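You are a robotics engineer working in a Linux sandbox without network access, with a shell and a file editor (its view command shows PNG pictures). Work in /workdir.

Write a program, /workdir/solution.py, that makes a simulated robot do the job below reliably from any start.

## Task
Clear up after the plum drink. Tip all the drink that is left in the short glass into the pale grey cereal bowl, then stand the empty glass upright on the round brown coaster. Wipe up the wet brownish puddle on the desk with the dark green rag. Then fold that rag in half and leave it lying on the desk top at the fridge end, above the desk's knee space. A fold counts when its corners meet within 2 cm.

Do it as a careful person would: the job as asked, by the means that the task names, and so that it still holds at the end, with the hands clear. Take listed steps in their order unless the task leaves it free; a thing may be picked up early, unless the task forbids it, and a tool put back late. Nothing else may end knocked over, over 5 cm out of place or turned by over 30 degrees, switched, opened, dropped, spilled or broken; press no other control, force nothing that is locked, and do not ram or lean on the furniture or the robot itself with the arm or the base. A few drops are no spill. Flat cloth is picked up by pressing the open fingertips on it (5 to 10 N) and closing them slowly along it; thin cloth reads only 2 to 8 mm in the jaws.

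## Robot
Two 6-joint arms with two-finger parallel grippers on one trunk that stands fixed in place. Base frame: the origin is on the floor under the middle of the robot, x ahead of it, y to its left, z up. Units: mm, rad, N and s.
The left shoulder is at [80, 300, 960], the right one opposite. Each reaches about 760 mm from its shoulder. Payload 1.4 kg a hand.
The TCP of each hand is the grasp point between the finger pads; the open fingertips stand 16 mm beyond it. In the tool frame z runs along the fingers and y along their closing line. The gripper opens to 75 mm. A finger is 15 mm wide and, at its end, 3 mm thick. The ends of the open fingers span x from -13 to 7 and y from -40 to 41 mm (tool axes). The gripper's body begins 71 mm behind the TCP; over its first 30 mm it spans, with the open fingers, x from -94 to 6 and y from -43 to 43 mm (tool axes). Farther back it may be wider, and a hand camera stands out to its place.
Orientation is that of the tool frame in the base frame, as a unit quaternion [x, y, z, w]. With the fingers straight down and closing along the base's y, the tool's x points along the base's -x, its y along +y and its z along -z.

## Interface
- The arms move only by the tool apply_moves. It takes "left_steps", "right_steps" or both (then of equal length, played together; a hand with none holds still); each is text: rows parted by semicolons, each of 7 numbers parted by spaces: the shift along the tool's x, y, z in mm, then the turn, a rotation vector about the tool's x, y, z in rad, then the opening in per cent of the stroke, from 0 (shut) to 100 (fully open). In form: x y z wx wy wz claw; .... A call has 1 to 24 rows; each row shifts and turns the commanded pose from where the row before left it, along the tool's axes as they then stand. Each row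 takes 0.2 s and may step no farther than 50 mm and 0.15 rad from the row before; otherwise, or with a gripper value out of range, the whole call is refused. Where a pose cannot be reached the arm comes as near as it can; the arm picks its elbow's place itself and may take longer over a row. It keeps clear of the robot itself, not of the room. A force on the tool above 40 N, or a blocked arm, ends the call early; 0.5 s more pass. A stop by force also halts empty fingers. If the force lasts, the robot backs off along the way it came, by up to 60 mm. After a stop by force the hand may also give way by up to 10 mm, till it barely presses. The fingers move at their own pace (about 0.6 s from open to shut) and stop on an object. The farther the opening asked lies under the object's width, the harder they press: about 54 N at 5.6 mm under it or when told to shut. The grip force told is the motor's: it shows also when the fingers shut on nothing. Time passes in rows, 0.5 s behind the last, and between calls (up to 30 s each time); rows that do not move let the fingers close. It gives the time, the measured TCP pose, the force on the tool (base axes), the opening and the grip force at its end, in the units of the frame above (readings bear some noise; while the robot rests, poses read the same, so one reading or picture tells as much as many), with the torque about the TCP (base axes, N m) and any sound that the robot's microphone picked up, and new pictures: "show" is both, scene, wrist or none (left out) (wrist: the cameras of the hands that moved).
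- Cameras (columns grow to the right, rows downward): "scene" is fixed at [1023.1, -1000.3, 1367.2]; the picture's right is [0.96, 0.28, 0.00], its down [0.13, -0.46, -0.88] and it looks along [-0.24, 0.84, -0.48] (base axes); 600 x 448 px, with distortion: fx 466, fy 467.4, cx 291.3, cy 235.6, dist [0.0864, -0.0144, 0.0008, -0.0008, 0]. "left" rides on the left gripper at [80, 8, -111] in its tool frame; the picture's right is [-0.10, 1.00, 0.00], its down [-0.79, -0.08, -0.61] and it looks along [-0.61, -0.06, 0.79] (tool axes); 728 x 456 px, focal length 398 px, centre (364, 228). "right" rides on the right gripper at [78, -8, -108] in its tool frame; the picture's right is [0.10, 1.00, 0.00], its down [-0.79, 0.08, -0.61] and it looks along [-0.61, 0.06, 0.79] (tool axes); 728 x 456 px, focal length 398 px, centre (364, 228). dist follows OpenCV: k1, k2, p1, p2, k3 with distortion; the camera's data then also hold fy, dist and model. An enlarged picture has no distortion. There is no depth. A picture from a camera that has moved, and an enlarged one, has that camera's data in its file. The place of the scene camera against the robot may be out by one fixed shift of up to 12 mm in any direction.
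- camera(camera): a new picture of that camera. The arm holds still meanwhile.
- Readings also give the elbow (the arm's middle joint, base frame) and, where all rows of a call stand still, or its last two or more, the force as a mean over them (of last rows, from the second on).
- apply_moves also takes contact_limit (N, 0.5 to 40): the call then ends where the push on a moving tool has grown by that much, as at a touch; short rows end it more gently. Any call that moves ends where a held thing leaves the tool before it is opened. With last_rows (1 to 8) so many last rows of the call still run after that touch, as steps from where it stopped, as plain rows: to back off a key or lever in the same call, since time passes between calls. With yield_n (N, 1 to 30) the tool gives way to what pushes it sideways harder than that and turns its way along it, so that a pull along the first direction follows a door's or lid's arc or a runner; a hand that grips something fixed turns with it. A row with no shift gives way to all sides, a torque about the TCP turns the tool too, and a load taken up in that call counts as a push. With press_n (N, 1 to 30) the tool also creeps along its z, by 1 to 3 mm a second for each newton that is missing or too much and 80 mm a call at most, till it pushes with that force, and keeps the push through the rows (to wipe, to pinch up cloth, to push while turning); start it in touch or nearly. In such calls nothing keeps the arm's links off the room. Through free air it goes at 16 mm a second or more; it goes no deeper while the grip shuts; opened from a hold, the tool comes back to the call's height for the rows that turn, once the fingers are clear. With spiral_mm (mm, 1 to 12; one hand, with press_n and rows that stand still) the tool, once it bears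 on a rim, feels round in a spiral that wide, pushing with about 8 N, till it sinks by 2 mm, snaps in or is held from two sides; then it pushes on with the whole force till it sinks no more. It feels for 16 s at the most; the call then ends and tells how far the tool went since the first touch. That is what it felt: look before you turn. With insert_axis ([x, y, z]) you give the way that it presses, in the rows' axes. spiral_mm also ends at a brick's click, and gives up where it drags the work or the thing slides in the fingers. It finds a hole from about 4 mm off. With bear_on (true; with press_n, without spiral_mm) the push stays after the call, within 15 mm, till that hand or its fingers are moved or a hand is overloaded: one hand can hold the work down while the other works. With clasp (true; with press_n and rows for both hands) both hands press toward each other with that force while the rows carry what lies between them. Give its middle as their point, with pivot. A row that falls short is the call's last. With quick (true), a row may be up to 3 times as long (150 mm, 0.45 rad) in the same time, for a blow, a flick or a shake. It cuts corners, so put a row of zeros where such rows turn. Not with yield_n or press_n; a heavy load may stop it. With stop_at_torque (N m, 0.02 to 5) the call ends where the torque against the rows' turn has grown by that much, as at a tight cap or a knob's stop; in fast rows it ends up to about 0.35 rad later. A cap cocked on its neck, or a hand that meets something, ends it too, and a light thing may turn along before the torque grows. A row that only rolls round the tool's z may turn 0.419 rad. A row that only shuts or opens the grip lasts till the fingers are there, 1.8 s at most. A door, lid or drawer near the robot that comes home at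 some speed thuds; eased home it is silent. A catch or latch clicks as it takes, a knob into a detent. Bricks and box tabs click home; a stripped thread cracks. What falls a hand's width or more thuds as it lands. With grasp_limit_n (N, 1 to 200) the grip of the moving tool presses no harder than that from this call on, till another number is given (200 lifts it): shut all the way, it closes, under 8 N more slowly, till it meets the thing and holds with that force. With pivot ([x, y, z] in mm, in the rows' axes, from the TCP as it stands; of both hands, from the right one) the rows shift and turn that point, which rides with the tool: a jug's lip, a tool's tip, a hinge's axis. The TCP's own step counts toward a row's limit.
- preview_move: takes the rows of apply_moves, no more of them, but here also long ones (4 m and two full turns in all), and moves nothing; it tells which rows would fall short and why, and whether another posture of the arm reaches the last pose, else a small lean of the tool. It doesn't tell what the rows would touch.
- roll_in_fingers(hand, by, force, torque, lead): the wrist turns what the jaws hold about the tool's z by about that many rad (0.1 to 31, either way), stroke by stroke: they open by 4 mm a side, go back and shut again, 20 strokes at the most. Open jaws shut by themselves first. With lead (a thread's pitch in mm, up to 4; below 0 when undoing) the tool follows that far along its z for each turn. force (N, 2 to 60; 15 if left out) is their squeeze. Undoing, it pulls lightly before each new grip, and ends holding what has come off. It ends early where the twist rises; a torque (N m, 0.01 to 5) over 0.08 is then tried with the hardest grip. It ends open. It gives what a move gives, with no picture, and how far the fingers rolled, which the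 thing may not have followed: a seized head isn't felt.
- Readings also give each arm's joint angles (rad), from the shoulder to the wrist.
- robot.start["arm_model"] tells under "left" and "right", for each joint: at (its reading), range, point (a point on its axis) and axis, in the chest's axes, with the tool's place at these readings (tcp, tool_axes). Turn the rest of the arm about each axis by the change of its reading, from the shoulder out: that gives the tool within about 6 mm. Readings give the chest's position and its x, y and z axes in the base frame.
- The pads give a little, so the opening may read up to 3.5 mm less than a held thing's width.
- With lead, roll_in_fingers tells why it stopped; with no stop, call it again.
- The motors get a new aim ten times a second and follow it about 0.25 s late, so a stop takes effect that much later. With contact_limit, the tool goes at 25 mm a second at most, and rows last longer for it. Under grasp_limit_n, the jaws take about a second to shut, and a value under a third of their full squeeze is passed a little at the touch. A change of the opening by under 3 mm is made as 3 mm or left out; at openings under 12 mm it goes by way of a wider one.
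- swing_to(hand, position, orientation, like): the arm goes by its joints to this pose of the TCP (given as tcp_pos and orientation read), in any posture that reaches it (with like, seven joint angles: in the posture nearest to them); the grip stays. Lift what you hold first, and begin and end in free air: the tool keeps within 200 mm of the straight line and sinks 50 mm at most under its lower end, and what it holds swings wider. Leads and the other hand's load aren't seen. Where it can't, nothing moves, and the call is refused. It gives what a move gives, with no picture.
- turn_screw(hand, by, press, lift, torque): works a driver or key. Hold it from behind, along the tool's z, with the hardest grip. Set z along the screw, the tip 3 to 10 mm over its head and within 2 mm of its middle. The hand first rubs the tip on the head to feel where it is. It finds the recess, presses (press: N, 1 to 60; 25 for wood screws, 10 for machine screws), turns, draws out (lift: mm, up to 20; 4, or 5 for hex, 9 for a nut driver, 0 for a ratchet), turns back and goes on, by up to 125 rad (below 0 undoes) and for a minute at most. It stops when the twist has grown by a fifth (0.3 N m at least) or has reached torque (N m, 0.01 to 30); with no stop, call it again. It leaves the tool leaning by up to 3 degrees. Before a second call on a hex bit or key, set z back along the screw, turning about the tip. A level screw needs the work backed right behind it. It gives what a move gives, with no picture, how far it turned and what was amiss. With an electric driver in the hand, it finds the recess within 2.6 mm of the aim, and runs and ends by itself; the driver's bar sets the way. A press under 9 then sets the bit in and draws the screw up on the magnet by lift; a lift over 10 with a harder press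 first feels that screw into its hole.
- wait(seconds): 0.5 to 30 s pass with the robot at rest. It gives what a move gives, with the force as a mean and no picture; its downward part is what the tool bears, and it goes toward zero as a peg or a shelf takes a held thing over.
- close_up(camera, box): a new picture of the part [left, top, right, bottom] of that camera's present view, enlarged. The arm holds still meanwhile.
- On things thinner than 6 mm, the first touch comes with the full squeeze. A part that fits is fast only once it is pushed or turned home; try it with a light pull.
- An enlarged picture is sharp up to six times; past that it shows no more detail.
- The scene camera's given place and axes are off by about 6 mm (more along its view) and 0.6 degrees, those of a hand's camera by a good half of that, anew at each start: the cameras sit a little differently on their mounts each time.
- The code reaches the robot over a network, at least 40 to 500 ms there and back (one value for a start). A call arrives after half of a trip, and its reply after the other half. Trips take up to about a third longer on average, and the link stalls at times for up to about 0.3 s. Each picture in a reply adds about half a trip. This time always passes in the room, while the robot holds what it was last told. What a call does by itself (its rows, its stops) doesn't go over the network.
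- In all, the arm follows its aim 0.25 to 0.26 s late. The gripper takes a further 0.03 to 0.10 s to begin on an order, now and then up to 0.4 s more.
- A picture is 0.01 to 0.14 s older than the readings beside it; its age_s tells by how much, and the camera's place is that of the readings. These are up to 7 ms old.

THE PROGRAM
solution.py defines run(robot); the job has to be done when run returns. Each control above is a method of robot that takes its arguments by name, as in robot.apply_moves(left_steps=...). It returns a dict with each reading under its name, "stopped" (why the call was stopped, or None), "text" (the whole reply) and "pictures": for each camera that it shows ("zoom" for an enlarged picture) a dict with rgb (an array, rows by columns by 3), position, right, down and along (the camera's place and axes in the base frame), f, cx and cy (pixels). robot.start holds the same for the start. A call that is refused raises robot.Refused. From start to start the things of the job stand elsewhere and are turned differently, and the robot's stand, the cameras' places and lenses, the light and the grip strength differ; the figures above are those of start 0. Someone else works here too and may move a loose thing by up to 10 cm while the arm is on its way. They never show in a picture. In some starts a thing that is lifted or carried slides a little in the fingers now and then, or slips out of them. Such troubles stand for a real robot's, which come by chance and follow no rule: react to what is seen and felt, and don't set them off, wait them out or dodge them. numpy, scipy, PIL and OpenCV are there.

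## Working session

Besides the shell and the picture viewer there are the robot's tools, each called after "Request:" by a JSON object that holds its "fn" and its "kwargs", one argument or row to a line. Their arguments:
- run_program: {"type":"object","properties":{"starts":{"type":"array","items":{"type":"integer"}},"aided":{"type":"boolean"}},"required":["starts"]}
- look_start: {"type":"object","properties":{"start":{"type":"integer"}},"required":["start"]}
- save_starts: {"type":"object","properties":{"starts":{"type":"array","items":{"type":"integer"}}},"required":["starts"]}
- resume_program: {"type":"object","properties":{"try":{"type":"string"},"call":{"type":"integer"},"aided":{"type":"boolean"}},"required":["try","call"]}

Start 0 reads:
time: 0.0
left_tcp_pos: [393.4, 301.1, 888.2]
left_orientation: [0.003, 1.0, 0.002, -0.008]
left_contact_force: [-1.1, 0.1, 0.4]
left_wrist_torque: [-0.01, -0.03, -0.02]
left_opening: 75.0
left_grasp_force: 0.1
left_joint angles: [0.0, 0.464, 0.0, 1.62, 1.072, 1.576, -0.005]
left_elbow: [198.0, 299.9, 1196.0]
right_tcp_pos: [397.2, -300.9, 884.3]
right_orientation: [-0.001, 1.0, 0.002, 0.0]
right_contact_force: [0.2, -0.7, 0.4]
right_wrist_torque: [0.01, 0.01, -0.02]
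right_opening: 75.0
right_grasp_force: 0.1
right_joint angles: [-0.003, 0.468, 0.0, 1.628, 1.045, 1.567, -0.005]
right_elbow: [199.1, -300.9, 1196.0]
chest position: [0.0, -0.1, 960.0]
chest axes: [[1.0, 0.0, 0.0], [0.0, 1.0, 0.0], [0.0, 0.0, 1.0]]
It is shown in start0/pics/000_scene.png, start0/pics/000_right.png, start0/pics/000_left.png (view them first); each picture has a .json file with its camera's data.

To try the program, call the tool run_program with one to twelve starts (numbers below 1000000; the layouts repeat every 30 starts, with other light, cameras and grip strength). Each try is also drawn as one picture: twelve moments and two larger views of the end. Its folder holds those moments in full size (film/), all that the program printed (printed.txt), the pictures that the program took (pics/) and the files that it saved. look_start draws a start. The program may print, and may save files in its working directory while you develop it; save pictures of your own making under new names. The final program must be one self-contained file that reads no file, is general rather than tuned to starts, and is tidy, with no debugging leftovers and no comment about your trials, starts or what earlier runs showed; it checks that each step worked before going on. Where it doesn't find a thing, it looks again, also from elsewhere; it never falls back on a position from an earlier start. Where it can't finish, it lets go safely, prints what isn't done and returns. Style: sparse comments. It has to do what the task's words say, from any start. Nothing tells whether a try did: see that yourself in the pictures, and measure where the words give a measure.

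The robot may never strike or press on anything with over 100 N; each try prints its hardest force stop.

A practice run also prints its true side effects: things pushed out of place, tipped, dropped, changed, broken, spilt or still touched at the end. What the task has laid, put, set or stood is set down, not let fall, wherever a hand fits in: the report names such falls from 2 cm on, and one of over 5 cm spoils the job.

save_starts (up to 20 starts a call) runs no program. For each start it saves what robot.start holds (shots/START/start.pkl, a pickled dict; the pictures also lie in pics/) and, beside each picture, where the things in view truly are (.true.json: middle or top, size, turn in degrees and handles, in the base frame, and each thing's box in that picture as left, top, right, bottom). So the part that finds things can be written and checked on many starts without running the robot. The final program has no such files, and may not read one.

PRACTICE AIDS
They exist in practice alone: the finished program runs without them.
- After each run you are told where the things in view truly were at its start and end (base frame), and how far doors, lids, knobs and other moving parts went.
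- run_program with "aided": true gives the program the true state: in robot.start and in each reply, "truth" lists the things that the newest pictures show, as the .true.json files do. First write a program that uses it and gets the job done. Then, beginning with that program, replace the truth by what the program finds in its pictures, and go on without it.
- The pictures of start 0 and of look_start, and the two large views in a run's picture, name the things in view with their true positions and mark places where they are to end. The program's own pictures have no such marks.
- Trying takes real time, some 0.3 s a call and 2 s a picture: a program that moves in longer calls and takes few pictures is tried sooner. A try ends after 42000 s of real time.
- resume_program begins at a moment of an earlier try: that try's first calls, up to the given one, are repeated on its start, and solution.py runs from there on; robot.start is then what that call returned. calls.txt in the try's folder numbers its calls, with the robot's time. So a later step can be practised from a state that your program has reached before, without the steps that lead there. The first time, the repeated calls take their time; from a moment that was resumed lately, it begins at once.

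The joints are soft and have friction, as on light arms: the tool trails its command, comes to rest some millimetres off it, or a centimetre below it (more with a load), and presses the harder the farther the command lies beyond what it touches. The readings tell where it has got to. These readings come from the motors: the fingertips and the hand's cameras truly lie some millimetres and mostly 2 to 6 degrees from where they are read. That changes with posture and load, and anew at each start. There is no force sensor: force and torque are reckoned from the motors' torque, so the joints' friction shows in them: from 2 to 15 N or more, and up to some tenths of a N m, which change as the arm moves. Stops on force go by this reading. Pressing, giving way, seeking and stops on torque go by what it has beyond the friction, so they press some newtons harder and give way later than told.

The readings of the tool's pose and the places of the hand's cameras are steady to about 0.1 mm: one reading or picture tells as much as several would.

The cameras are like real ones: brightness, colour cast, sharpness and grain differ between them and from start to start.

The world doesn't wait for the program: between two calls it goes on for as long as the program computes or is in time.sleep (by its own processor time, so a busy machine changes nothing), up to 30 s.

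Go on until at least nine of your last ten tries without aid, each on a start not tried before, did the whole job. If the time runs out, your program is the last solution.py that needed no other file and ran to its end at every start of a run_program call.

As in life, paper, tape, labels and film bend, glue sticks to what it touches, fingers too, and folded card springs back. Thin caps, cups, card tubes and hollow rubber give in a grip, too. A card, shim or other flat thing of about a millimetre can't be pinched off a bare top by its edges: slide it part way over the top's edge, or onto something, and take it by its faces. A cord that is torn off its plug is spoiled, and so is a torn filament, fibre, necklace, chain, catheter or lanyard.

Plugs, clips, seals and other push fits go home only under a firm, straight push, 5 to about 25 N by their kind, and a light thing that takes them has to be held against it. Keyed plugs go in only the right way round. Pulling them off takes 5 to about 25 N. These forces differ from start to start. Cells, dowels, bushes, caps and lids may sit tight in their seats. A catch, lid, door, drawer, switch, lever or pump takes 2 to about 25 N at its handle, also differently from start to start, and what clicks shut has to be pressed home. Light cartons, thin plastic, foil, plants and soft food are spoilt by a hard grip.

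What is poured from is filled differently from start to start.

```bash
cd /workdir; ls -laR . | head -50; cat start0/pics/*.json; nproc; free -g; python3 -V
```

```text
.:
total 16
drwxr-xr-x  4 agent agent 4096 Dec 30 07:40 .
drwxr-xr-x 22 root  root  4096 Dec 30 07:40 ..
drwxr-xr-x  2 agent agent 4096 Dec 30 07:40 pics
drwxr-xr-x  3 agent agent 4096 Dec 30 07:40 start0

./pics:
total 8
drwxr-xr-x 2 agent agent 4096 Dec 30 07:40 .
drwxr-xr-x 4 agent agent 4096 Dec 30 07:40 ..

./start0:
total 12
drwxr-xr-x 3 agent agent 4096 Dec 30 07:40 .
drwxr-xr-x 4 agent agent 4096 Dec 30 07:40 ..
drwxr-xr-x 2 agent agent 4096 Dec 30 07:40 pics

./start0/pics:
total 1128
drwxr-xr-x 2 agent agent   4096 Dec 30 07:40 .
drwxr-xr-x 3 agent agent   4096 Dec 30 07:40 ..
-rw-r--r-- 1 agent agent    197 Jan  1  1970 000_left.json
-rw-r--r-- 1 agent agent 324645 Jan  1  1970 000_left.png
-rw-r--r-- 1 agent agent    195 Jan  1  1970 000_right.json
-rw-r--r-- 1 agent agent 414610 Jan  1  1970 000_right.png
-rw-r--r-- 1 agent agent    277 Jan  1  1970 000_scene.json
-rw-r--r-- 1 agent agent 386834 Jan  1  1970 000_scene.png
{"position": [314.4, 309.9, 1001.2], "right": [0.1033, 0.9946, 0.0037], "down": [0.7961, -0.0849, 0.5992], "along": [0.5964, -0.0589, -0.8006], "f": 398.5, "cx": 364.0, "cy": 228.0, "age_s": 0.051}{"position": [318.3, -310.2, 991.9], "right": [-0.0986, 0.9951, 0.0049], "down": [0.7869, 0.075, 0.6125], "along": [0.6091, 0.0642, -0.7905], "f": 398.5, "cx": 364.0, "cy": 228.0, "age_s": 0.042}{"position": [1023.1, -1000.3, 1367.2], "right": [0.9609, 0.2768, 0.0], "down": [0.1339, -0.4646, -0.8753], "along": [-0.2423, 0.8411, -0.4835], "f": 466.0, "cx": 291.3, "cy": 235.6, "fy": 467.4, "dist": [0.0864, -0.0144, 0.0008, -0.0008, 0], "model": "radial", "age_s": 0.036}2
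               total        used        free      shared  buff/cache   available
Mem:               3           0           3           0           0           3
Swap:              0           0           0
Python 3.13.15
```

View /workdir/start0/pics/000_scene.png

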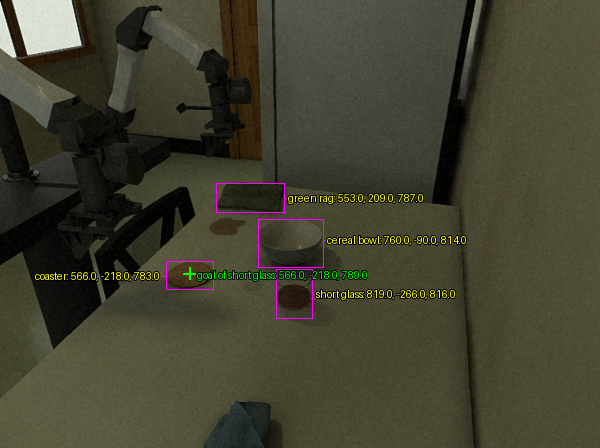

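View /workdir/start0/pics/000_left.png

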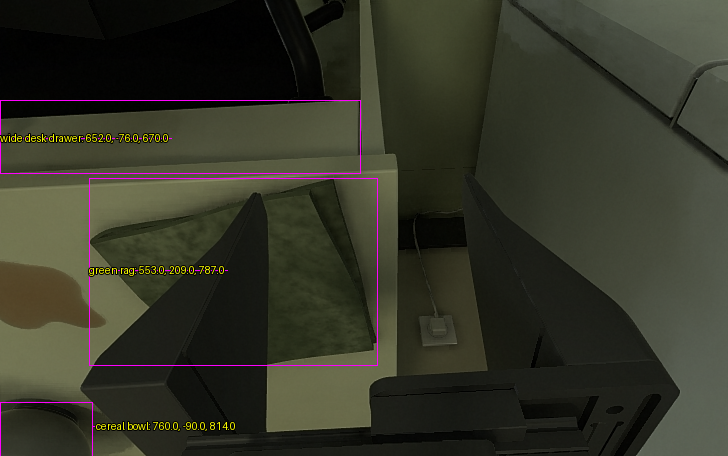

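View /workdir/start0/pics/000_right.png

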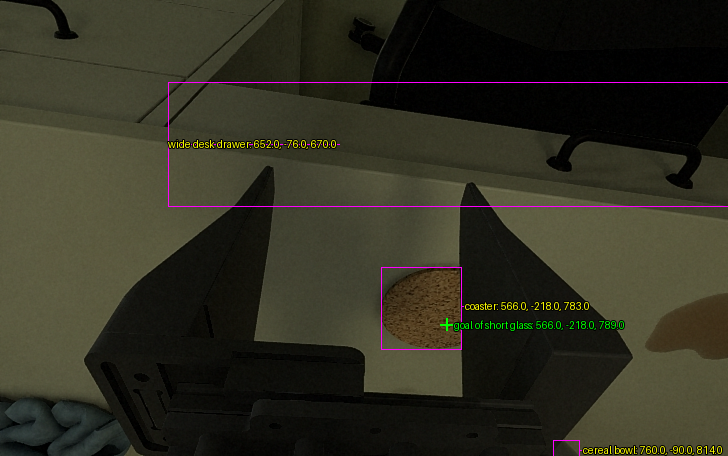

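Request:
{"fn": "save_starts", "kwargs": {
  "starts": [0,1,2,3,4,5,6,7,8,9,10,11,12,13,14,15,16,17,18,19]
}}

```text
shots/0: start.pkl, pics/000_scene.true.json, pics/000_right.true.json, pics/000_left.true.json
shots/1: start.pkl, pics/000_scene.true.json, pics/000_right.true.json, pics/000_left.true.json
shots/2: start.pkl, pics/000_scene.true.json, pics/000_right.true.json, pics/000_left.true.json
shots/3: start.pkl, pics/000_scene.true.json, pics/000_right.true.json, pics/000_left.true.json
shots/4: start.pkl, pics/000_scene.true.json, pics/000_right.true.json, pics/000_left.true.json
shots/5: start.pkl, pics/000_scene.true.json, pics/000_right.true.json, pics/000_left.true.json
shots/6: start.pkl, pics/000_scene.true.json, pics/000_right.true.json, pics/000_left.true.json
shots/7: start.pkl, pics/000_scene.true.json, pics/000_right.true.json, pics/000_left.true.json
shots/8: start.pkl, pics/000_scene.true.json, pics/000_right.true.json, pics/000_left.true.json
shots/9: start.pkl, pics/000_scene.true.json, pics/000_right.true.json, pics/000_left.true.json
shots/10: start.pkl, pics/000_scene.true.json, pics/000_right.true.json, pics/000_left.true.json
shots/11: start.pkl, pics/000_scene.true.json, pics/000_right.true.json, pics/000_left.true.json
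shots/12: start.pkl, pics/000_scene.true.json, pics/000_right.true.json, pics/000_left.true.json
shots/13: start.pkl, pics/000_scene.true.json, pics/000_right.true.json, pics/000_left.true.json
shots/14: start.pkl, pics/000_scene.true.json, pics/000_right.true.json, pics/000_left.true.json
shots/15: start.pkl, pics/000_scene.true.json, pics/000_right.true.json, pics/000_left.true.json
shots/16: start.pkl, pics/000_scene.true.json, pics/000_right.true.json, pics/000_left.true.json
shots/17: start.pkl, pics/000_scene.true.json, pics/000_right.true.json, pics/000_left.true.json
shots/18: start.pkl, pics/000_scene.true.json, pics/000_right.true.json, pics/000_left.true.json
shots/19: start.pkl, pics/000_scene.true.json, pics/000_right.true.json, pics/000_left.true.json
```

```bash
cd /workdir; ls shots/0 shots/0/pics; cat shots/0/pics/*.true.json; python3 -c "
import pickle
d=pickle.load(open('shots/0/start.pkl','rb'))
for k,v in d.items():
    if k=='pictures':
        for c,p in v.items(): print(c,{a:(b if a!='rgb' else b.shape) for a,b in p.items()})
    else: print(k,':',v)
"; pip list 2>/dev/null
```

```text
shots/0:
pics
start.pkl

shots/0/pics:
000_left.json
000_left.png
000_left.true.json
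000_right.json
000_right.png
000_right.true.json
000_scene.json
000_scene.png
000_scene.true.json
{"time_s": 0.0, "things": [{"name": "short glass", "centre": [819.0, -266.0, 816.0], "size": [71.0, 71.0, 72.0], "yaw": -33.0, "tilt": 0, "foot_top_z": [780.0, 852.0]}, {"name": "cereal bowl", "centre": [760.0, -90.0, 814.0], "size": [150.0, 148.0, 68.0], "yaw": -41.0, "tilt": 0, "foot_top_z": [780.0, 848.0], "box": [0, 402, 92, 456]}, {"name": "coaster", "centre": [566.0, -218.0, 783.0], "size": [100.0, 100.0, 6.0], "yaw": -69.0, "tilt": 0, "foot_top_z": [780.0, 786.0]}, {"name": "green rag", "centre": [553.0, 209.0, 787.0], "corners": [[658.0, 140.0, 784.0], [625.0, 303.0, 783.0], [446.0, 281.0, 783.0], [481.0, 112.0, 791.0]], "top_z": 793.0, "own_corners": [[446.0, 281.0, 783.0], [449.0, 266.0, 790.0], [626.0, 300.0, 790.0], [625.0, 303.0, 783.0]], "lies_open": 0.53, "box": [89, 178, 377, 365]}, {"name": "wide desk drawer", "centre": [652.0, -76.0, 670.0], "handles": [[430.0, -76.0, 698.0]], "moves": "slides", "axis": [-1.0, 0.0, 0.0], "now": 0.0, "shut_open": [0.0, 340.0], "box": [0, 100, 360, 173]}]}{"time_s": 0.0, "things": [{"name": "short glass", "centre": [819.0, -266.0, 816.0], "size": [71.0, 71.0, 72.0], "yaw": -33.0, "tilt": 0, "foot_top_z": [780.0, 852.0]}, {"name": "cereal bowl", "centre": [760.0, -90.0, 814.0], "size": [150.0, 148.0, 68.0], "yaw": -41.0, "tilt": 0, "foot_top_z": [780.0, 848.0], "box": [553, 440, 579, 456]}, {"name": "coaster", "centre": [566.0, -218.0, 783.0], "size": [100.0, 100.0, 6.0], "yaw": -69.0, "tilt": 0, "foot_top_z": [780.0, 786.0], "box": [381, 267, 461, 349]}, {"name": "green rag", "centre": [553.0, 209.0, 787.0], "corners": [[658.0, 140.0, 784.0], [625.0, 303.0, 783.0], [446.0, 281.0, 783.0], [481.0, 112.0, 791.0]], "top_z": 793.0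, "own_corners": [[446.0, 281.0, 783.0], [449.0, 266.0, 790.0], [626.0, 300.0, 790.0], [625.0, 303.0, 783.0]], "lies_open": 0.53}, {"name": "wide desk drawer", "centre": [652.0, -76.0, 670.0], "handles": [[430.0, -76.0, 698.0]], "moves": "slides", "axis": [-1.0, 0.0, 0.0], "now": 0.0, "shut_open": [0.0, 340.0], "box": [168, 82, 728, 206]}]}{"time_s": 0.0, "things": [{"name": "short glass", "centre": [819.0, -266.0, 816.0], "size": [71.0, 71.0, 72.0], "yaw": -33.0, "tilt": 0, "foot_top_z": [780.0, 852.0], "box": [276, 269, 312, 318]}, {"name": "cereal bowl", "centre": [760.0, -90.0, 814.0], "size": [150.0, 148.0, 68.0], "yaw": -41.0, "tilt": 0, "foot_top_z": [780.0, 848.0], "box": [258, 219, 323, 267]}, {"name": "coaster", "centre": [566.0, -218.0, 783.0], "size": [100.0, 100.0, 6.0], "yaw": -69.0, "tilt": 0, "foot_top_z": [780.0, 786.0], "box": [166, 261, 213, 289]}, {"name": "green rag", "centre": [553.0, 209.0, 787.0], "corners": [[658.0, 140.0, 784.0], [625.0, 303.0, 783.0], [446.0, 281.0, 783.0], [481.0, 112.0, 791.0]], "top_z": 793.0, "own_corners": [[446.0, 281.0, 783.0], [449.0, 266.0, 790.0], [626.0, 300.0, 790.0], [625.0, 303.0, 783.0]], "lies_open": 0.53, "box": [216, 183, 284, 212]}, {"name": "wide desk drawer", "centre": [652.0, -76.0, 670.0], "handles": [[430.0, -76.0, 698.0]], "moves": "slides", "axis": [-1.0, 0.0, 0.0], "now": 0.0, "shut_open": [0.0, 340.0]}]}stopped : None
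text : time: 0.0
left_tcp_pos: [393.4, 301.1, 888.2]
left_orientation: [0.003, 1.0, 0.002, -0.008]
left_contact_force: [-1.1, 0.1, 0.4]
left_wrist_torque: [-0.01, -0.03, -0.02]
left_opening: 75.0
left_grasp_force: 0.1
left_joint angles: [0.0, 0.464, 0.0, 1.62, 1.072, 1.576, -0.005]
left_elbow: [198.0, 299.9, 1196.0]
right_tcp_pos: [397.2, -300.9, 884.3]
right_orientation: [-0.001, 1.0, 0.002, 0.0]
right_contact_force: [0.2, -0.7, 0.4]
right_wrist_torque: [0.01, 0.01, -0.02]
right_opening: 75.0
right_grasp_force: 0.1
right_joint angles: [-0.003, 0.468, 0.0, 1.628, 1.045, 1.567, -0.005]
right_elbow: [199.1, -300.9, 1196.0]
chest position: [0.0, -0.1, 960.0]
chest axes: [[1.0, 0.0, 0.0], [0.0, 1.0, 0.0], [0.0, 0.0, 1.0]]
time : 0.0
left_tcp_pos : [393.4, 301.1, 888.2]
left_orientation : [0.003, 1.0, 0.002, -0.008]
left_contact_force : [-1.1, 0.1, 0.4]
left_wrist_torque : [-0.01, -0.03, -0.02]
left_opening : 75.0
left_grasp_force : 0.1
left_joint angles : [0.0, 0.464, 0.0, 1.62, 1.072, 1.576, -0.005]
left_elbow : [198.0, 299.9, 1196.0]
right_tcp_pos : [397.2, -300.9, 884.3]
right_orientation : [-0.001, 1.0, 0.002, 0.0]
right_contact_force : [0.2, -0.7, 0.4]
right_wrist_torque : [0.01, 0.01, -0.02]
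right_opening : 75.0
right_grasp_force : 0.1
right_joint angles : [-0.003, 0.468, 0.0, 1.628, 1.045, 1.567, -0.005]
right_elbow : [199.1, -300.9, 1196.0]
chest position : [0.0, -0.1, 960.0]
chest axes : [[1.0, 0.0, 0.0], [0.0, 1.0, 0.0], [0.0, 0.0, 1.0]]
scene {'position': array([ 1023.1, -1000.3,  1367.2]), 'right': array([0.9609, 0.2768, 0.    ]), 'down': array([ 0.1339, -0.4646, -0.8753]), 'along': array([-0.2423,  0.8411, -0.4835]), 'f': 466.0, 'cx': 291.3, 'cy': 235.6, 'fy': 467.4, 'dist': array([ 0.0864, -0.0144,  0.0008, -0.0008,  0.    ]), 'model': 'radial', 'age_s': 0.036, 'rgb': (448, 600, 3)}
right {'position': array([ 318.3, -310.2,  991.9]), 'right': array([-0.0986,  0.9951,  0.0049]), 'down': array([0.7869, 0.075 , 0.6125]), 'along': array([ 0.6091,  0.0642, -0.7905]), 'f': 398.5, 'cx': 364.0, 'cy': 228.0, 'age_s': 0.042, 'rgb': (456, 728, 3)}
left {'position': array([ 314.4,  309.9, 1001.2]), 'right': array([0.1033, 0.9946, 0.0037]), 'down': array([ 0.7961, -0.0849,  0.5992]), 'along': array([ 0.5964, -0.0589, -0.8006]), 'f': 398.5, 'cx': 364.0, 'cy': 228.0, 'age_s': 0.051, 'rgb': (456, 728, 3)}
arm_model : {'left': {'at': [-0.00017, 0.46513, 0.0, 1.61932, 1.07233, 1.57568, -0.00611], 'range': [[-2.58309, 3.01942], [-1.53589, 2.05949], [0.0, 0.0], [0.03491, 3.05433], [-1.53589, 1.53589], [0.03491, 3.10669], [-2.05949, 2.05949]], 'point': [[60.0, 300.0, -40.9], [80.0, 300.0, 0.0], [80.0, 300.0, 0.0], [198.4, 300.0, 236.0], [441.3, 300.0, 167.8], [479.6, 300.1, 93.2], [439.6, 300.2, 58.5]], 'axis': [[0.0, 0.0, -1.0], [-0.0001, 1.0, 0.0], [0.0, 0.0, 0.0], [-0.0001, 1.0, 0.0], [-0.0001, 1.0, 0.0], [0.9999, 0.0001, -0.0153], [0.0153, -0.0048, 0.9999]], 'slides': [False, False, False, False, False, False, False], 'tcp': [393.6, 301.1, -71.8], 'tool_axes': [[-0.9999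, 0.0059, 0.0153], [0.006, 1.0, 0.0047], [-0.0153, 0.0048, -0.9999]]}, 'right': {'at': [-0.00401, 0.46792, 0.0, 1.62822, 1.0451, 1.56661, -0.00506], 'range': [[-2.58309, 3.01942], [-1.53589, 2.05949], [0.0, 0.0], [0.03491, 3.05433], [-1.53589, 1.53589], [0.03491, 3.10669], [-2.05949, 2.05949]], 'point': [[60.0, -300.0, -40.9], [80.0, -300.1, 0.0], [80.0, -300.1, 0.0], [199.1, -300.5, 235.6], [441.1, -301.5, 164.6], [480.7, -301.7, 90.6], [441.2, -301.4, 55.3]], 'axis': [[0.0, 0.0, 1.0], [0.004, 1.0, 0.0], [0.0, 0.0, 0.0], [0.004, 1.0, 0.0], [0.004, 1.0, 0.0], [-1.0, 0.004, -0.0003], [0.0003, 0.0042, -1.0]], 'slides': [False, False, False, False, False, False, False], 'tcp': [397.2, -300.9, -75.7], 'tool_axes': [[-1.0, -0.001, -0.0003], [-0.001, 1.0, 0.0042], [0.0003, 0.0042, -1.0]]}}
```

Request:
{"fn": "save_starts", "kwargs": {
  "starts": [20,21,22,23,24,25,26,27,28,29]
}}

```text
shots/20: start.pkl, pics/000_scene.true.json, pics/000_right.true.json, pics/000_left.true.json
shots/21: start.pkl, pics/000_scene.true.json, pics/000_right.true.json, pics/000_left.true.json
shots/22: start.pkl, pics/000_scene.true.json, pics/000_right.true.json, pics/000_left.true.json
shots/23: start.pkl, pics/000_scene.true.json, pics/000_right.true.json, pics/000_left.true.json
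shots/24: start.pkl, pics/000_scene.true.json, pics/000_right.true.json, pics/000_left.true.json
shots/25: start.pkl, pics/000_scene.true.json, pics/000_right.true.json, pics/000_left.true.json
shots/26: start.pkl, pics/000_scene.true.json, pics/000_right.true.json, pics/000_left.true.json
shots/27: start.pkl, pics/000_scene.true.json, pics/000_right.true.json, pics/000_left.true.json
shots/28: start.pkl, pics/000_scene.true.json, pics/000_right.true.json, pics/000_left.true.json
shots/29: start.pkl, pics/000_scene.true.json, pics/000_right.true.json, pics/000_left.true.json
```

```bash
cd /workdir; cat > tab.py <<'E'
import json,pickle,glob,numpy as np,os
for s in range(30):
    if not os.path.exists(f'shots/{s}/start.pkl'): continue
    T={}
    for c in ['scene','left','right']:
        for t in json.load(open(f'shots/{s}/pics/000_{c}.true.json'))['things']: T[t['name']]=t
    d=pickle.load(open(f'shots/{s}/start.pkl','rb'))
    g=T['short glass'];b=T['cereal bowl'];c=T['coaster'];r=T['green rag']
    print(s,'G',g['centre'],g['size'],'B',b['centre'],b['size'],'C',c['centre'],c['size'])
    print('    R',r['centre'],r['lies_open'],r['top_z'],r['own_corners'],[k for k in T if k not in('short glass','cereal bowl','coaster','green rag')], T.get('wide desk drawer',{}).get('handles'),T.get('wide desk drawer',{}).get('axis'))
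    print('    cam',d['pictures']['scene']['position'],d['pictures']['scene']['along'],d['pictures']['scene']['f'],d['chest position'],d['left_tcp_pos'],d['right_tcp_pos'])
E
python3 tab.py; python3 -c "import cv2,scipy,numpy,PIL;print(cv2.__version__,scipy.__version__,numpy.__version__)"; python3 -c "import matplotlib"; python3 -c "import mujoco"
```

```text
0 G [819.0, -266.0, 816.0] [71.0, 71.0, 72.0] B [760.0, -90.0, 814.0] [150.0, 148.0, 68.0] C [566.0, -218.0, 783.0] [100.0, 100.0, 6.0]
    R [553.0, 209.0, 787.0] 0.53 793.0 [[446.0, 281.0, 783.0], [449.0, 266.0, 790.0], [626.0, 300.0, 790.0], [625.0, 303.0, 783.0]] ['wide desk drawer'] [[430.0, -76.0, 698.0]] [-1.0, 0.0, 0.0]
    cam [ 1023.1 -1000.3  1367.2] [-0.2423  0.8411 -0.4835] 466.0 [0.0, -0.1, 960.0] [393.4, 301.1, 888.2] [397.2, -300.9, 884.3]
1 G [720.0, -245.0, 816.0] [71.0, 71.0, 72.0] B [753.0, -79.0, 814.0] [150.0, 148.0, 68.0] C [552.0, -328.0, 783.0] [100.0, 100.0, 6.0]
    R [553.0, 209.0, 787.0] 0.53 793.0 [[446.0, 281.0, 783.0], [449.0, 266.0, 790.0], [626.0, 300.0, 790.0], [625.0, 303.0, 783.0]] ['desk top fridge end', 'wide desk drawer'] [[430.0, -76.0, 698.0]] [-1.0, 0.0, 0.0]
    cam [  975.3 -1047.5  1266.1] [-0.1833  0.9116 -0.368 ] 500.7 [-0.1, 0.1, 960.0] [399.5, 297.3, 885.2] [397.4, -299.7, 884.4]
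2 G [782.0, -198.0, 816.0] [71.0, 71.0, 72.0] B [728.0, -30.0, 814.0] [150.0, 148.0, 68.0] C [513.0, -217.0, 783.0] [100.0, 100.0, 6.0]
    R [553.0, 209.0, 787.0] 0.53 793.0 [[446.0, 281.0, 783.0], [449.0, 266.0, 790.0], [626.0, 300.0, 790.0], [625.0, 303.0, 783.0]] ['wide desk drawer'] [[430.0, -76.0, 698.0]] [-1.0, 0.0, 0.0]
    cam [  823.3 -1062.   1318.3] [-0.0087  0.919  -0.3941] 535.2 [0.0, -0.0, 960.2] [395.1, 300.7, 888.0] [394.6, -302.1, 884.7]
3 G [688.0, -297.0, 816.0] [71.0, 71.0, 72.0] B [770.0, -42.0, 814.0] [150.0, 148.0, 68.0] C [537.0, -182.0, 783.0] [100.0, 100.0, 6.0]
    R [553.0, 209.0, 787.0] 0.53 793.0 [[446.0, 281.0, 783.0], [449.0, 266.0, 790.0], [626.0, 300.0, 790.0], [625.0, 303.0, 783.0]] ['desk top fridge end', 'wide desk drawer'] [[430.0, -76.0, 698.0]] [-1.0, 0.0, 0.0]
    cam [  834.7 -1067.8  1294.1] [-0.0161  0.9283 -0.3715] 537.7 [-0.1, -0.2, 959.9] [397.3, 297.6, 886.1] [394.0, -300.1, 885.1]
4 G [694.0, -235.0, 816.0] [71.0, 71.0, 72.0] B [726.0, -72.0, 814.0] [150.0, 148.0, 68.0] C [521.0, -291.0, 783.0] [100.0, 100.0, 6.0]
    R [553.0, 259.0, 787.0] 0.53 793.0 [[446.0, 331.0, 783.0], [449.0, 316.0, 790.0], [626.0, 350.0, 790.0], [625.0, 353.0, 783.0]] ['wide desk drawer'] [[430.0, -26.0, 698.0]] [-1.0, 0.0, 0.0]
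    cam [ 572.1 -967.9 1426.7] [ 0.1951  0.8495 -0.4902] 536.5 [-0.1, -0.0, 960.1] [397.0, 301.1, 884.9] [394.0, -301.4, 884.4]
5 G [751.0, -376.0, 816.0] [71.0, 71.0, 72.0] B [723.0, -160.0, 814.0] [150.0, 148.0, 68.0] C [513.0, -287.0, 783.0] [100.0, 100.0, 6.0]
    R [553.0, 159.0, 787.0] 0.53 793.0 [[446.0, 231.0, 783.0], [449.0, 216.0, 790.0], [626.0, 250.0, 790.0], [625.0, 253.0, 783.0]] ['desk top fridge end', 'wide desk drawer'] [[430.0, -126.0, 698.0]] [-1.0, 0.0, 0.0]
    cam [  946.2 -1041.6  1426.1] [-0.1633  0.8286 -0.5355] 478.0 [-0.0, 0.1, 960.0] [399.7, 300.5, 885.2] [397.3, -299.8, 884.0]
6 G [718.0, -252.0, 816.0] [71.0, 71.0, 72.0] B [765.0, -57.0, 814.0] [150.0, 148.0, 68.0] C [567.0, -263.0, 783.0] [100.0, 100.0, 6.0]
    R [553.0, 209.0, 787.0] 0.53 793.0 [[446.0, 281.0, 783.0], [449.0, 266.0, 790.0], [626.0, 300.0, 790.0], [625.0, 303.0, 783.0]] ['desk top fridge end', 'wide desk drawer'] [[430.0, -76.0, 698.0]] [-1.0, 0.0, 0.0]
    cam [  826.9 -1078.6  1257.1] [-0.0043  0.9432 -0.3321] 549.0 [-0.1, 0.0, 960.1] [398.3, 302.8, 885.2] [397.7, -300.1, 883.8]
7 G [641.0, -296.0, 816.0] [71.0, 71.0, 72.0] B [717.0, -120.0, 814.0] [150.0, 148.0, 68.0] C [491.0, -341.0, 783.0] [100.0, 100.0, 6.0]
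    R [553.0, 159.0, 787.0] 0.53 793.0 [[446.0, 231.0, 783.0], [449.0, 216.0, 790.0], [626.0, 250.0, 790.0], [625.0, 253.0, 783.0]] ['desk top fridge end', 'wide desk drawer'] [[430.0, -126.0, 698.0]] [-1.0, 0.0, 0.0]
    cam [  991.5 -1458.2  1247.2] [-0.3017  0.9333 -0.1948] 615.1 [0.1, -0.0, 960.0] [397.9, 296.7, 885.9] [397.7, -297.5, 884.2]
8 G [806.0, -302.0, 816.0] [71.0, 71.0, 72.0] B [800.0, -113.0, 814.0] [150.0, 148.0, 68.0] C [560.0, -284.0, 783.0] [100.0, 100.0, 6.0]
    R [553.0, 209.0, 787.0] 0.53 793.0 [[446.0, 281.0, 783.0], [449.0, 266.0, 790.0], [626.0, 300.0, 790.0], [625.0, 303.0, 783.0]] ['wide desk drawer'] [[430.0, -76.0, 698.0]] [-1.0, 0.0, 0.0]
    cam [  606.5 -1086.   1230.4] [ 0.1801  0.9444 -0.2752] 508.8 [-0.0, 0.0, 959.9] [398.0, 297.7, 885.3] [397.5, -299.8, 884.5]
9 G [691.0, -312.0, 816.0] [71.0, 71.0, 72.0] B [703.0, -137.0, 814.0] [150.0, 148.0, 68.0] C [501.0, -240.0, 783.0] [100.0, 100.0, 6.0]
    R [553.0, 259.0, 787.0] 0.53 793.0 [[446.0, 331.0, 783.0], [449.0, 316.0, 790.0], [626.0, 350.0, 790.0], [625.0, 353.0, 783.0]] ['desk top fridge end', 'wide desk drawer'] [[430.0, -26.0, 698.0]] [-1.0, 0.0, 0.0]
    cam [ 756.8 -993.  1387.6] [ 0.044   0.8842 -0.465 ] 569.3 [-0.2, 0.1, 960.1] [398.0, 303.1, 885.1] [398.8, -300.9, 884.1]
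10 G [762.0, -409.0, 816.0] [71.0, 71.0, 72.0] B [659.0, -160.0, 814.0] [150.0, 148.0, 68.0] C [518.0, -395.0, 783.0] [100.0, 100.0, 6.0]
    R [553.0, 159.0, 787.0] 0.53 793.0 [[446.0, 231.0, 783.0], [449.0, 216.0, 790.0], [626.0, 250.0, 790.0], [625.0, 253.0, 783.0]] ['desk top fridge end', 'top desk drawer'] None None
    cam [  538.7 -1133.   1196.9] [ 0.245   0.9361 -0.2525] 501.9 [-0.1, 0.0, 960.0] [397.0, 298.1, 885.2] [301.8, -565.9, 887.7]
11 G [738.0, -303.0, 816.0] [71.0, 71.0, 72.0] B [684.0, -95.0, 814.0] [150.0, 148.0, 68.0] C [574.0, -360.0, 783.0] [100.0, 100.0, 6.0]
    R [553.0, 209.0, 787.0] 0.53 793.0 [[446.0, 281.0, 783.0], [449.0, 266.0, 790.0], [626.0, 300.0, 790.0], [625.0, 303.0, 783.0]] ['desk top fridge end', 'wide desk drawer'] [[430.0, -76.0, 698.0]] [-1.0, 0.0, 0.0]
    cam [  643.1 -1099.7  1173.9] [ 0.1913  0.9544 -0.2294] 566.9 [0.1, 0.1, 960.0] [397.6, 302.0, 885.4] [393.5, -299.7, 884.3]
12 G [736.0, -314.0, 816.0] [71.0, 71.0, 72.0] B [751.0, -131.0, 814.0] [150.0, 148.0, 68.0] C [541.0, -356.0, 783.0] [100.0, 100.0, 6.0]
    R [553.0, 209.0, 787.0] 0.53 793.0 [[446.0, 281.0, 783.0], [449.0, 266.0, 790.0], [626.0, 300.0, 790.0], [625.0, 303.0, 783.0]] ['wide desk drawer'] [[430.0, -76.0, 698.0]] [-1.0, 0.0, 0.0]
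    cam [  849.1 -1070.2  1277.7] [-0.0452  0.9319 -0.36  ] 538.2 [0.0, 0.1, 960.0] [397.2, 298.1, 885.3] [397.8, -302.7, 884.7]
13 G [732.0, -284.0, 816.0] [71.0, 71.0, 72.0] B [758.0, -107.0, 814.0] [150.0, 148.0, 68.0] C [579.0, -323.0, 783.0] [100.0, 100.0, 6.0]
    R [603.0, 209.0, 787.0] 0.53 793.0 [[496.0, 281.0, 783.0], [499.0, 266.0, 790.0], [676.0, 300.0, 790.0], [675.0, 303.0, 783.0]] ['desk top fridge end', 'wide desk drawer'] [[480.0, -76.0, 698.0]] [-1.0, 0.0, 0.0]
    cam [  715.4 -1054.4  1356.8] [ 0.1309  0.9017 -0.412 ] 557.8 [0.0, -0.1, 960.2] [397.2, 302.8, 885.1] [397.7, -302.1, 884.2]
14 G [682.0, -360.0, 816.0] [71.0, 71.0, 72.0] B [776.0, -148.0, 814.0] [150.0, 148.0, 68.0] C [541.0, -362.0, 783.0] [100.0, 100.0, 6.0]
    R [553.0, 209.0, 787.0] 0.53 793.0 [[446.0, 281.0, 783.0], [449.0, 266.0, 790.0], [626.0, 300.0, 790.0], [625.0, 303.0, 783.0]] ['desk top fridge end', 'wide desk drawer'] [[430.0, -76.0, 698.0]] [-1.0, 0.0, 0.0]
    cam [  635.6 -1422.3  1341.1] [ 0.1231  0.9488 -0.291 ] 615.1 [-0.1, -0.2, 960.1] [397.0, 297.6, 885.0] [398.3, -301.3, 884.0]
15 G [686.0, -336.0, 816.0] [71.0, 71.0, 72.0] B [735.0, -93.0, 814.0] [150.0, 148.0, 68.0] C [533.0, -170.0, 783.0] [100.0, 100.0, 6.0]
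    R [553.0, 209.0, 787.0] 0.53 793.0 [[446.0, 281.0, 783.0], [449.0, 266.0, 790.0], [626.0, 300.0, 790.0], [625.0, 303.0, 783.0]] ['desk top fridge end', 'wide desk drawer'] [[430.0, -76.0, 698.0]] [-1.0, 0.0, 0.0]
    cam [  820.  -1088.   1218.7] [-0.0362  0.9547 -0.2953] 542.7 [0.0, -0.0, 959.9] [397.1, 300.1, 885.6] [396.8, -302.8, 884.5]
16 G [726.0, -208.0, 816.0] [71.0, 71.0, 72.0] B [736.0, 3.0, 814.0] [150.0, 148.0, 68.0] C [510.0, -160.0, 783.0] [100.0, 100.0, 6.0]
    R [553.0, 259.0, 787.0] 0.53 793.0 [[446.0, 331.0, 783.0], [449.0, 316.0, 790.0], [626.0, 350.0, 790.0], [625.0, 353.0, 783.0]] ['desk top fridge end', 'wide desk drawer'] [[430.0, -26.0, 698.0]] [-1.0, 0.0, 0.0]
    cam [ 987.2 -968.6 1348.6] [-0.2106  0.8643 -0.4568] 472.1 [0.1, -0.1, 960.0] [398.4, 301.6, 884.9] [396.2, -301.7, 884.2]
17 G [764.0, -281.0, 816.0] [71.0, 71.0, 72.0] B [709.0, -50.0, 814.0] [150.0, 148.0, 68.0] C [517.0, -245.0, 783.0] [100.0, 100.0, 6.0]
    R [553.0, 209.0, 787.0] 0.53 793.0 [[446.0, 281.0, 783.0], [449.0, 266.0, 790.0], [626.0, 300.0, 790.0], [625.0, 303.0, 783.0]] ['desk top fridge end', 'wide desk drawer'] [[430.0, -76.0, 698.0]] [-1.0, 0.0, 0.0]
    cam [  882.6 -1070.8  1255.9] [-0.0705  0.9378 -0.3399] 531.8 [-0.0, -0.0, 960.0] [397.0, 301.5, 885.1] [396.8, -300.6, 884.0]
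18 G [652.0, -320.0, 816.0] [71.0, 71.0, 72.0] B [728.0, -65.0, 814.0] [150.0, 148.0, 68.0] C [518.0, -231.0, 783.0] [100.0, 100.0, 6.0]
    R [553.0, 209.0, 787.0] 0.53 793.0 [[446.0, 281.0, 783.0], [449.0, 266.0, 790.0], [626.0, 300.0, 790.0], [625.0, 303.0, 783.0]] ['desk top fridge end', 'wide desk drawer'] [[430.0, -76.0, 698.0]] [-1.0, 0.0, 0.0]
    cam [  906.6 -1413.5  1329.4] [-0.079   0.9523 -0.2947] 615.1 [-0.2, 0.0, 959.9] [397.7, 300.8, 885.5] [396.6, -303.3, 884.5]
19 G [746.0, -262.0, 816.0] [71.0, 71.0, 72.0] B [715.0, -52.0, 814.0] [150.0, 148.0, 68.0] C [569.0, -306.0, 783.0] [100.0, 100.0, 6.0]
    R [553.0, 259.0, 787.0] 0.53 793.0 [[446.0, 331.0, 783.0], [449.0, 316.0, 790.0], [626.0, 350.0, 790.0], [625.0, 353.0, 783.0]] ['desk top fridge end', 'wide desk drawer'] [[430.0, -26.0, 698.0]] [-1.0, 0.0, 0.0]
    cam [  934.7 -1713.4  1560.5] [-0.0905  0.9284 -0.3603] 615.1 [-0.1, -0.1, 960.0] [397.7, 303.1, 885.4] [397.9, -301.8, 884.2]
20 G [742.0, -269.0, 816.0] [71.0, 71.0, 72.0] B [761.0, -111.0, 814.0] [150.0, 148.0, 68.0] C [531.0, -271.0, 783.0] [100.0, 100.0, 6.0]
    R [553.0, 159.0, 787.0] 0.53 793.0 [[446.0, 231.0, 783.0], [449.0, 216.0, 790.0], [626.0, 250.0, 790.0], [625.0, 253.0, 783.0]] ['desk top fridge end', 'wide desk drawer'] [[430.0, -126.0, 698.0]] [-1.0, 0.0, 0.0]
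    cam [  905.6 -1125.5  1176.8] [-0.074   0.9629 -0.2595] 544.4 [-0.1, -0.1, 960.0] [399.3, 299.5, 885.3] [395.1, -302.6, 884.4]
21 G [663.0, -280.0, 816.0] [71.0, 71.0, 72.0] B [731.0, -104.0, 814.0] [150.0, 148.0, 68.0] C [503.0, -271.0, 783.0] [100.0, 100.0, 6.0]
    R [553.0, 209.0, 787.0] 0.53 793.0 [[446.0, 281.0, 783.0], [449.0, 266.0, 790.0], [626.0, 300.0, 790.0], [625.0, 303.0, 783.0]] ['desk top fridge end', 'wide desk drawer'] [[430.0, -76.0, 698.0]] [-1.0, 0.0, 0.0]
    cam [  727.9 -1413.6  1383.7] [ 0.0617  0.9435 -0.3257] 615.1 [-0.1, -0.0, 960.3] [397.9, 299.3, 884.9] [396.3, -300.7, 884.1]
22 G [766.0, -271.0, 816.0] [71.0, 71.0, 72.0] B [752.0, -39.0, 814.0] [150.0, 148.0, 68.0] C [508.0, -191.0, 783.0] [100.0, 100.0, 6.0]
    R [553.0, 209.0, 787.0] 0.53 793.0 [[446.0, 281.0, 783.0], [449.0, 266.0, 790.0], [626.0, 300.0, 790.0], [625.0, 303.0, 783.0]] ['wide desk drawer'] [[430.0, -76.0, 698.0]] [-1.0, 0.0, 0.0]
    cam [  843.1 -1091.4  1187.6] [-0.0161  0.9653 -0.2606] 564.5 [-0.0, 0.1, 960.1] [397.4, 300.9, 885.6] [397.8, -299.8, 884.4]
23 G [702.0, -304.0, 816.0] [71.0, 71.0, 72.0] B [783.0, -132.0, 814.0] [150.0, 148.0, 68.0] C [522.0, -287.0, 783.0] [100.0, 100.0, 6.0]
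    R [553.0, 209.0, 787.0] 0.53 793.0 [[446.0, 281.0, 783.0], [449.0, 266.0, 790.0], [626.0, 300.0, 790.0], [625.0, 303.0, 783.0]] ['desk top fridge end', 'wide desk drawer'] [[430.0, -76.0, 698.0]] [-1.0, 0.0, 0.0]
    cam [  670.6 -1101.4  1173.3] [ 0.1624  0.9623 -0.2184] 566.7 [0.1, -0.2, 960.1] [398.1, 304.0, 885.4] [397.3, -300.5, 884.4]
24 G [690.0, -252.0, 816.0] [71.0, 71.0, 72.0] B [753.0, -81.0, 814.0] [150.0, 148.0, 68.0] C [568.0, -327.0, 783.0] [100.0, 100.0, 6.0]
    R [553.0, 209.0, 787.0] 0.53 793.0 [[446.0, 281.0, 783.0], [449.0, 266.0, 790.0], [626.0, 300.0, 790.0], [625.0, 303.0, 783.0]] ['desk top fridge end', 'wide desk drawer'] [[430.0, -76.0, 698.0]] [-1.0, 0.0, 0.0]
    cam [  755.  -1091.9  1224. ] [ 0.0923  0.9546 -0.2831] 585.7 [-0.1, -0.0, 959.9] [397.5, 297.8, 885.0] [397.4, -300.6, 883.0]
25 G [788.0, -341.0, 816.0] [71.0, 71.0, 72.0] B [682.0, -147.0, 814.0] [150.0, 148.0, 68.0] C [549.0, -369.0, 783.0] [100.0, 100.0, 6.0]
    R [553.0, 209.0, 787.0] 0.53 793.0 [[446.0, 281.0, 783.0], [449.0, 266.0, 790.0], [626.0, 300.0, 790.0], [625.0, 303.0, 783.0]] ['desk top fridge end', 'wide desk drawer'] [[430.0, -76.0, 698.0]] [-1.0, 0.0, 0.0]
    cam [  813.2 -1092.2  1199.1] [ 0.0031  0.9635 -0.2678] 563.7 [-0.1, -0.0, 960.0] [398.1, 303.6, 884.5] [395.9, -302.3, 884.2]
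26 G [768.0, -245.0, 816.0] [71.0, 71.0, 72.0] B [751.0, -53.0, 814.0] [150.0, 148.0, 68.0] C [569.0, -238.0, 783.0] [100.0, 100.0, 6.0]
    R [553.0, 209.0, 787.0] 0.53 793.0 [[446.0, 281.0, 783.0], [449.0, 266.0, 790.0], [626.0, 300.0, 790.0], [625.0, 303.0, 783.0]] ['desk top fridge end', 'wide desk drawer'] [[430.0, -76.0, 698.0]] [-1.0, 0.0, 0.0]
    cam [ 1015.3 -1003.5  1365.7] [-0.2348  0.8461 -0.4785] 464.3 [0.1, 0.1, 959.9] [393.8, 299.1, 889.0] [394.0, -301.0, 884.2]
27 G [800.0, -295.0, 816.0] [71.0, 71.0, 72.0] B [759.0, -110.0, 814.0] [150.0, 148.0, 68.0] C [550.0, -333.0, 783.0] [100.0, 100.0, 6.0]
    R [553.0, 209.0, 787.0] 0.53 793.0 [[446.0, 281.0, 783.0], [449.0, 266.0, 790.0], [626.0, 300.0, 790.0], [625.0, 303.0, 783.0]] ['desk top fridge end', 'wide desk drawer'] [[430.0, -76.0, 698.0]] [-1.0, 0.0, 0.0]
    cam [  28.1 -822.3 1246.6] [ 0.6686  0.6792 -0.3027] 520.2 [0.1, 0.2, 960.1] [397.6, 303.0, 884.9] [396.9, -302.5, 883.7]
28 G [671.0, -363.0, 816.0] [71.0, 71.0, 72.0] B [737.0, -115.0, 814.0] [150.0, 148.0, 68.0] C [548.0, -289.0, 783.0] [100.0, 100.0, 6.0]
    R [553.0, 209.0, 787.0] 0.53 793.0 [[446.0, 281.0, 783.0], [449.0, 266.0, 790.0], [626.0, 300.0, 790.0], [625.0, 303.0, 783.0]] ['desk top fridge end', 'wide desk drawer'] [[430.0, -76.0, 698.0]] [-1.0, 0.0, 0.0]
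    cam [  792.7 -1067.4  1309. ] [-0.0256  0.9208 -0.3892] 537.5 [-0.2, 0.1, 959.9] [398.4, 303.0, 885.5] [398.4, -299.6, 884.3]
29 G [666.0, -328.0, 816.0] [71.0, 71.0, 72.0] B [707.0, -81.0, 814.0] [150.0, 148.0, 68.0] C [535.0, -185.0, 783.0] [100.0, 100.0, 6.0]
    R [553.0, 209.0, 787.0] 0.53 793.0 [[446.0, 281.0, 783.0], [449.0, 266.0, 790.0], [626.0, 300.0, 790.0], [625.0, 303.0, 783.0]] ['desk top fridge end', 'wide desk drawer'] [[430.0, -76.0, 698.0]] [-1.0, 0.0, 0.0]
    cam [  867.3 -1357.4  1522.5] [-0.0585  0.8945 -0.4433] 615.1 [-0.0, -0.1, 959.8] [397.2, 298.4, 885.4] [397.8, -303.1, 884.8]
4.12.0 1.16.1 2.3.5Traceback (most recent call last):
  File "<string>", line 1, in <module>
    import matplotlib
ModuleNotFoundError: No module named 'matplotlib'
```

```bash
cd /workdir; mkdir -p v; cat > mont.py <<'E'
import pickle,numpy as np,cv2,sys
def load(s): return pickle.load(open(f'shots/{s}/start.pkl','rb'))
for k in range(0,30,6):
    ims=[]
    for s in range(k,k+6):
        im=load(s)['pictures']['scene']['rgb'].copy()
        cv2.putText(im,str(s),(5,20),0,0.7,(255,255,0),2); ims.append(im)
    M=np.vstack([np.hstack(ims[:3]),np.hstack(ims[3:])])
    cv2.imwrite(f'v/scene_{k}.png',M[...,::-1])
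E
python3 mont.py; grep -h -o '{"name": "desk top fridge end[^}]*}' shots/*/pics/*.true.json | sort | uniq -c | head -40
```

```text
     12 {"name": "desk top fridge end", "top": [790.0, -140.0, 780.0], "size": [740.0, 660.0], "yaw": -90.0}
      9 {"name": "desk top fridge end", "top": [790.0, -40.0, 780.0], "size": [740.0, 660.0], "yaw": -90.0}
     48 {"name": "desk top fridge end", "top": [790.0, -90.0, 780.0], "size": [740.0, 660.0], "yaw": -90.0}
      3 {"name": "desk top fridge end", "top": [840.0, -90.0, 780.0], "size": [740.0, 660.0], "yaw": -90.0}
```

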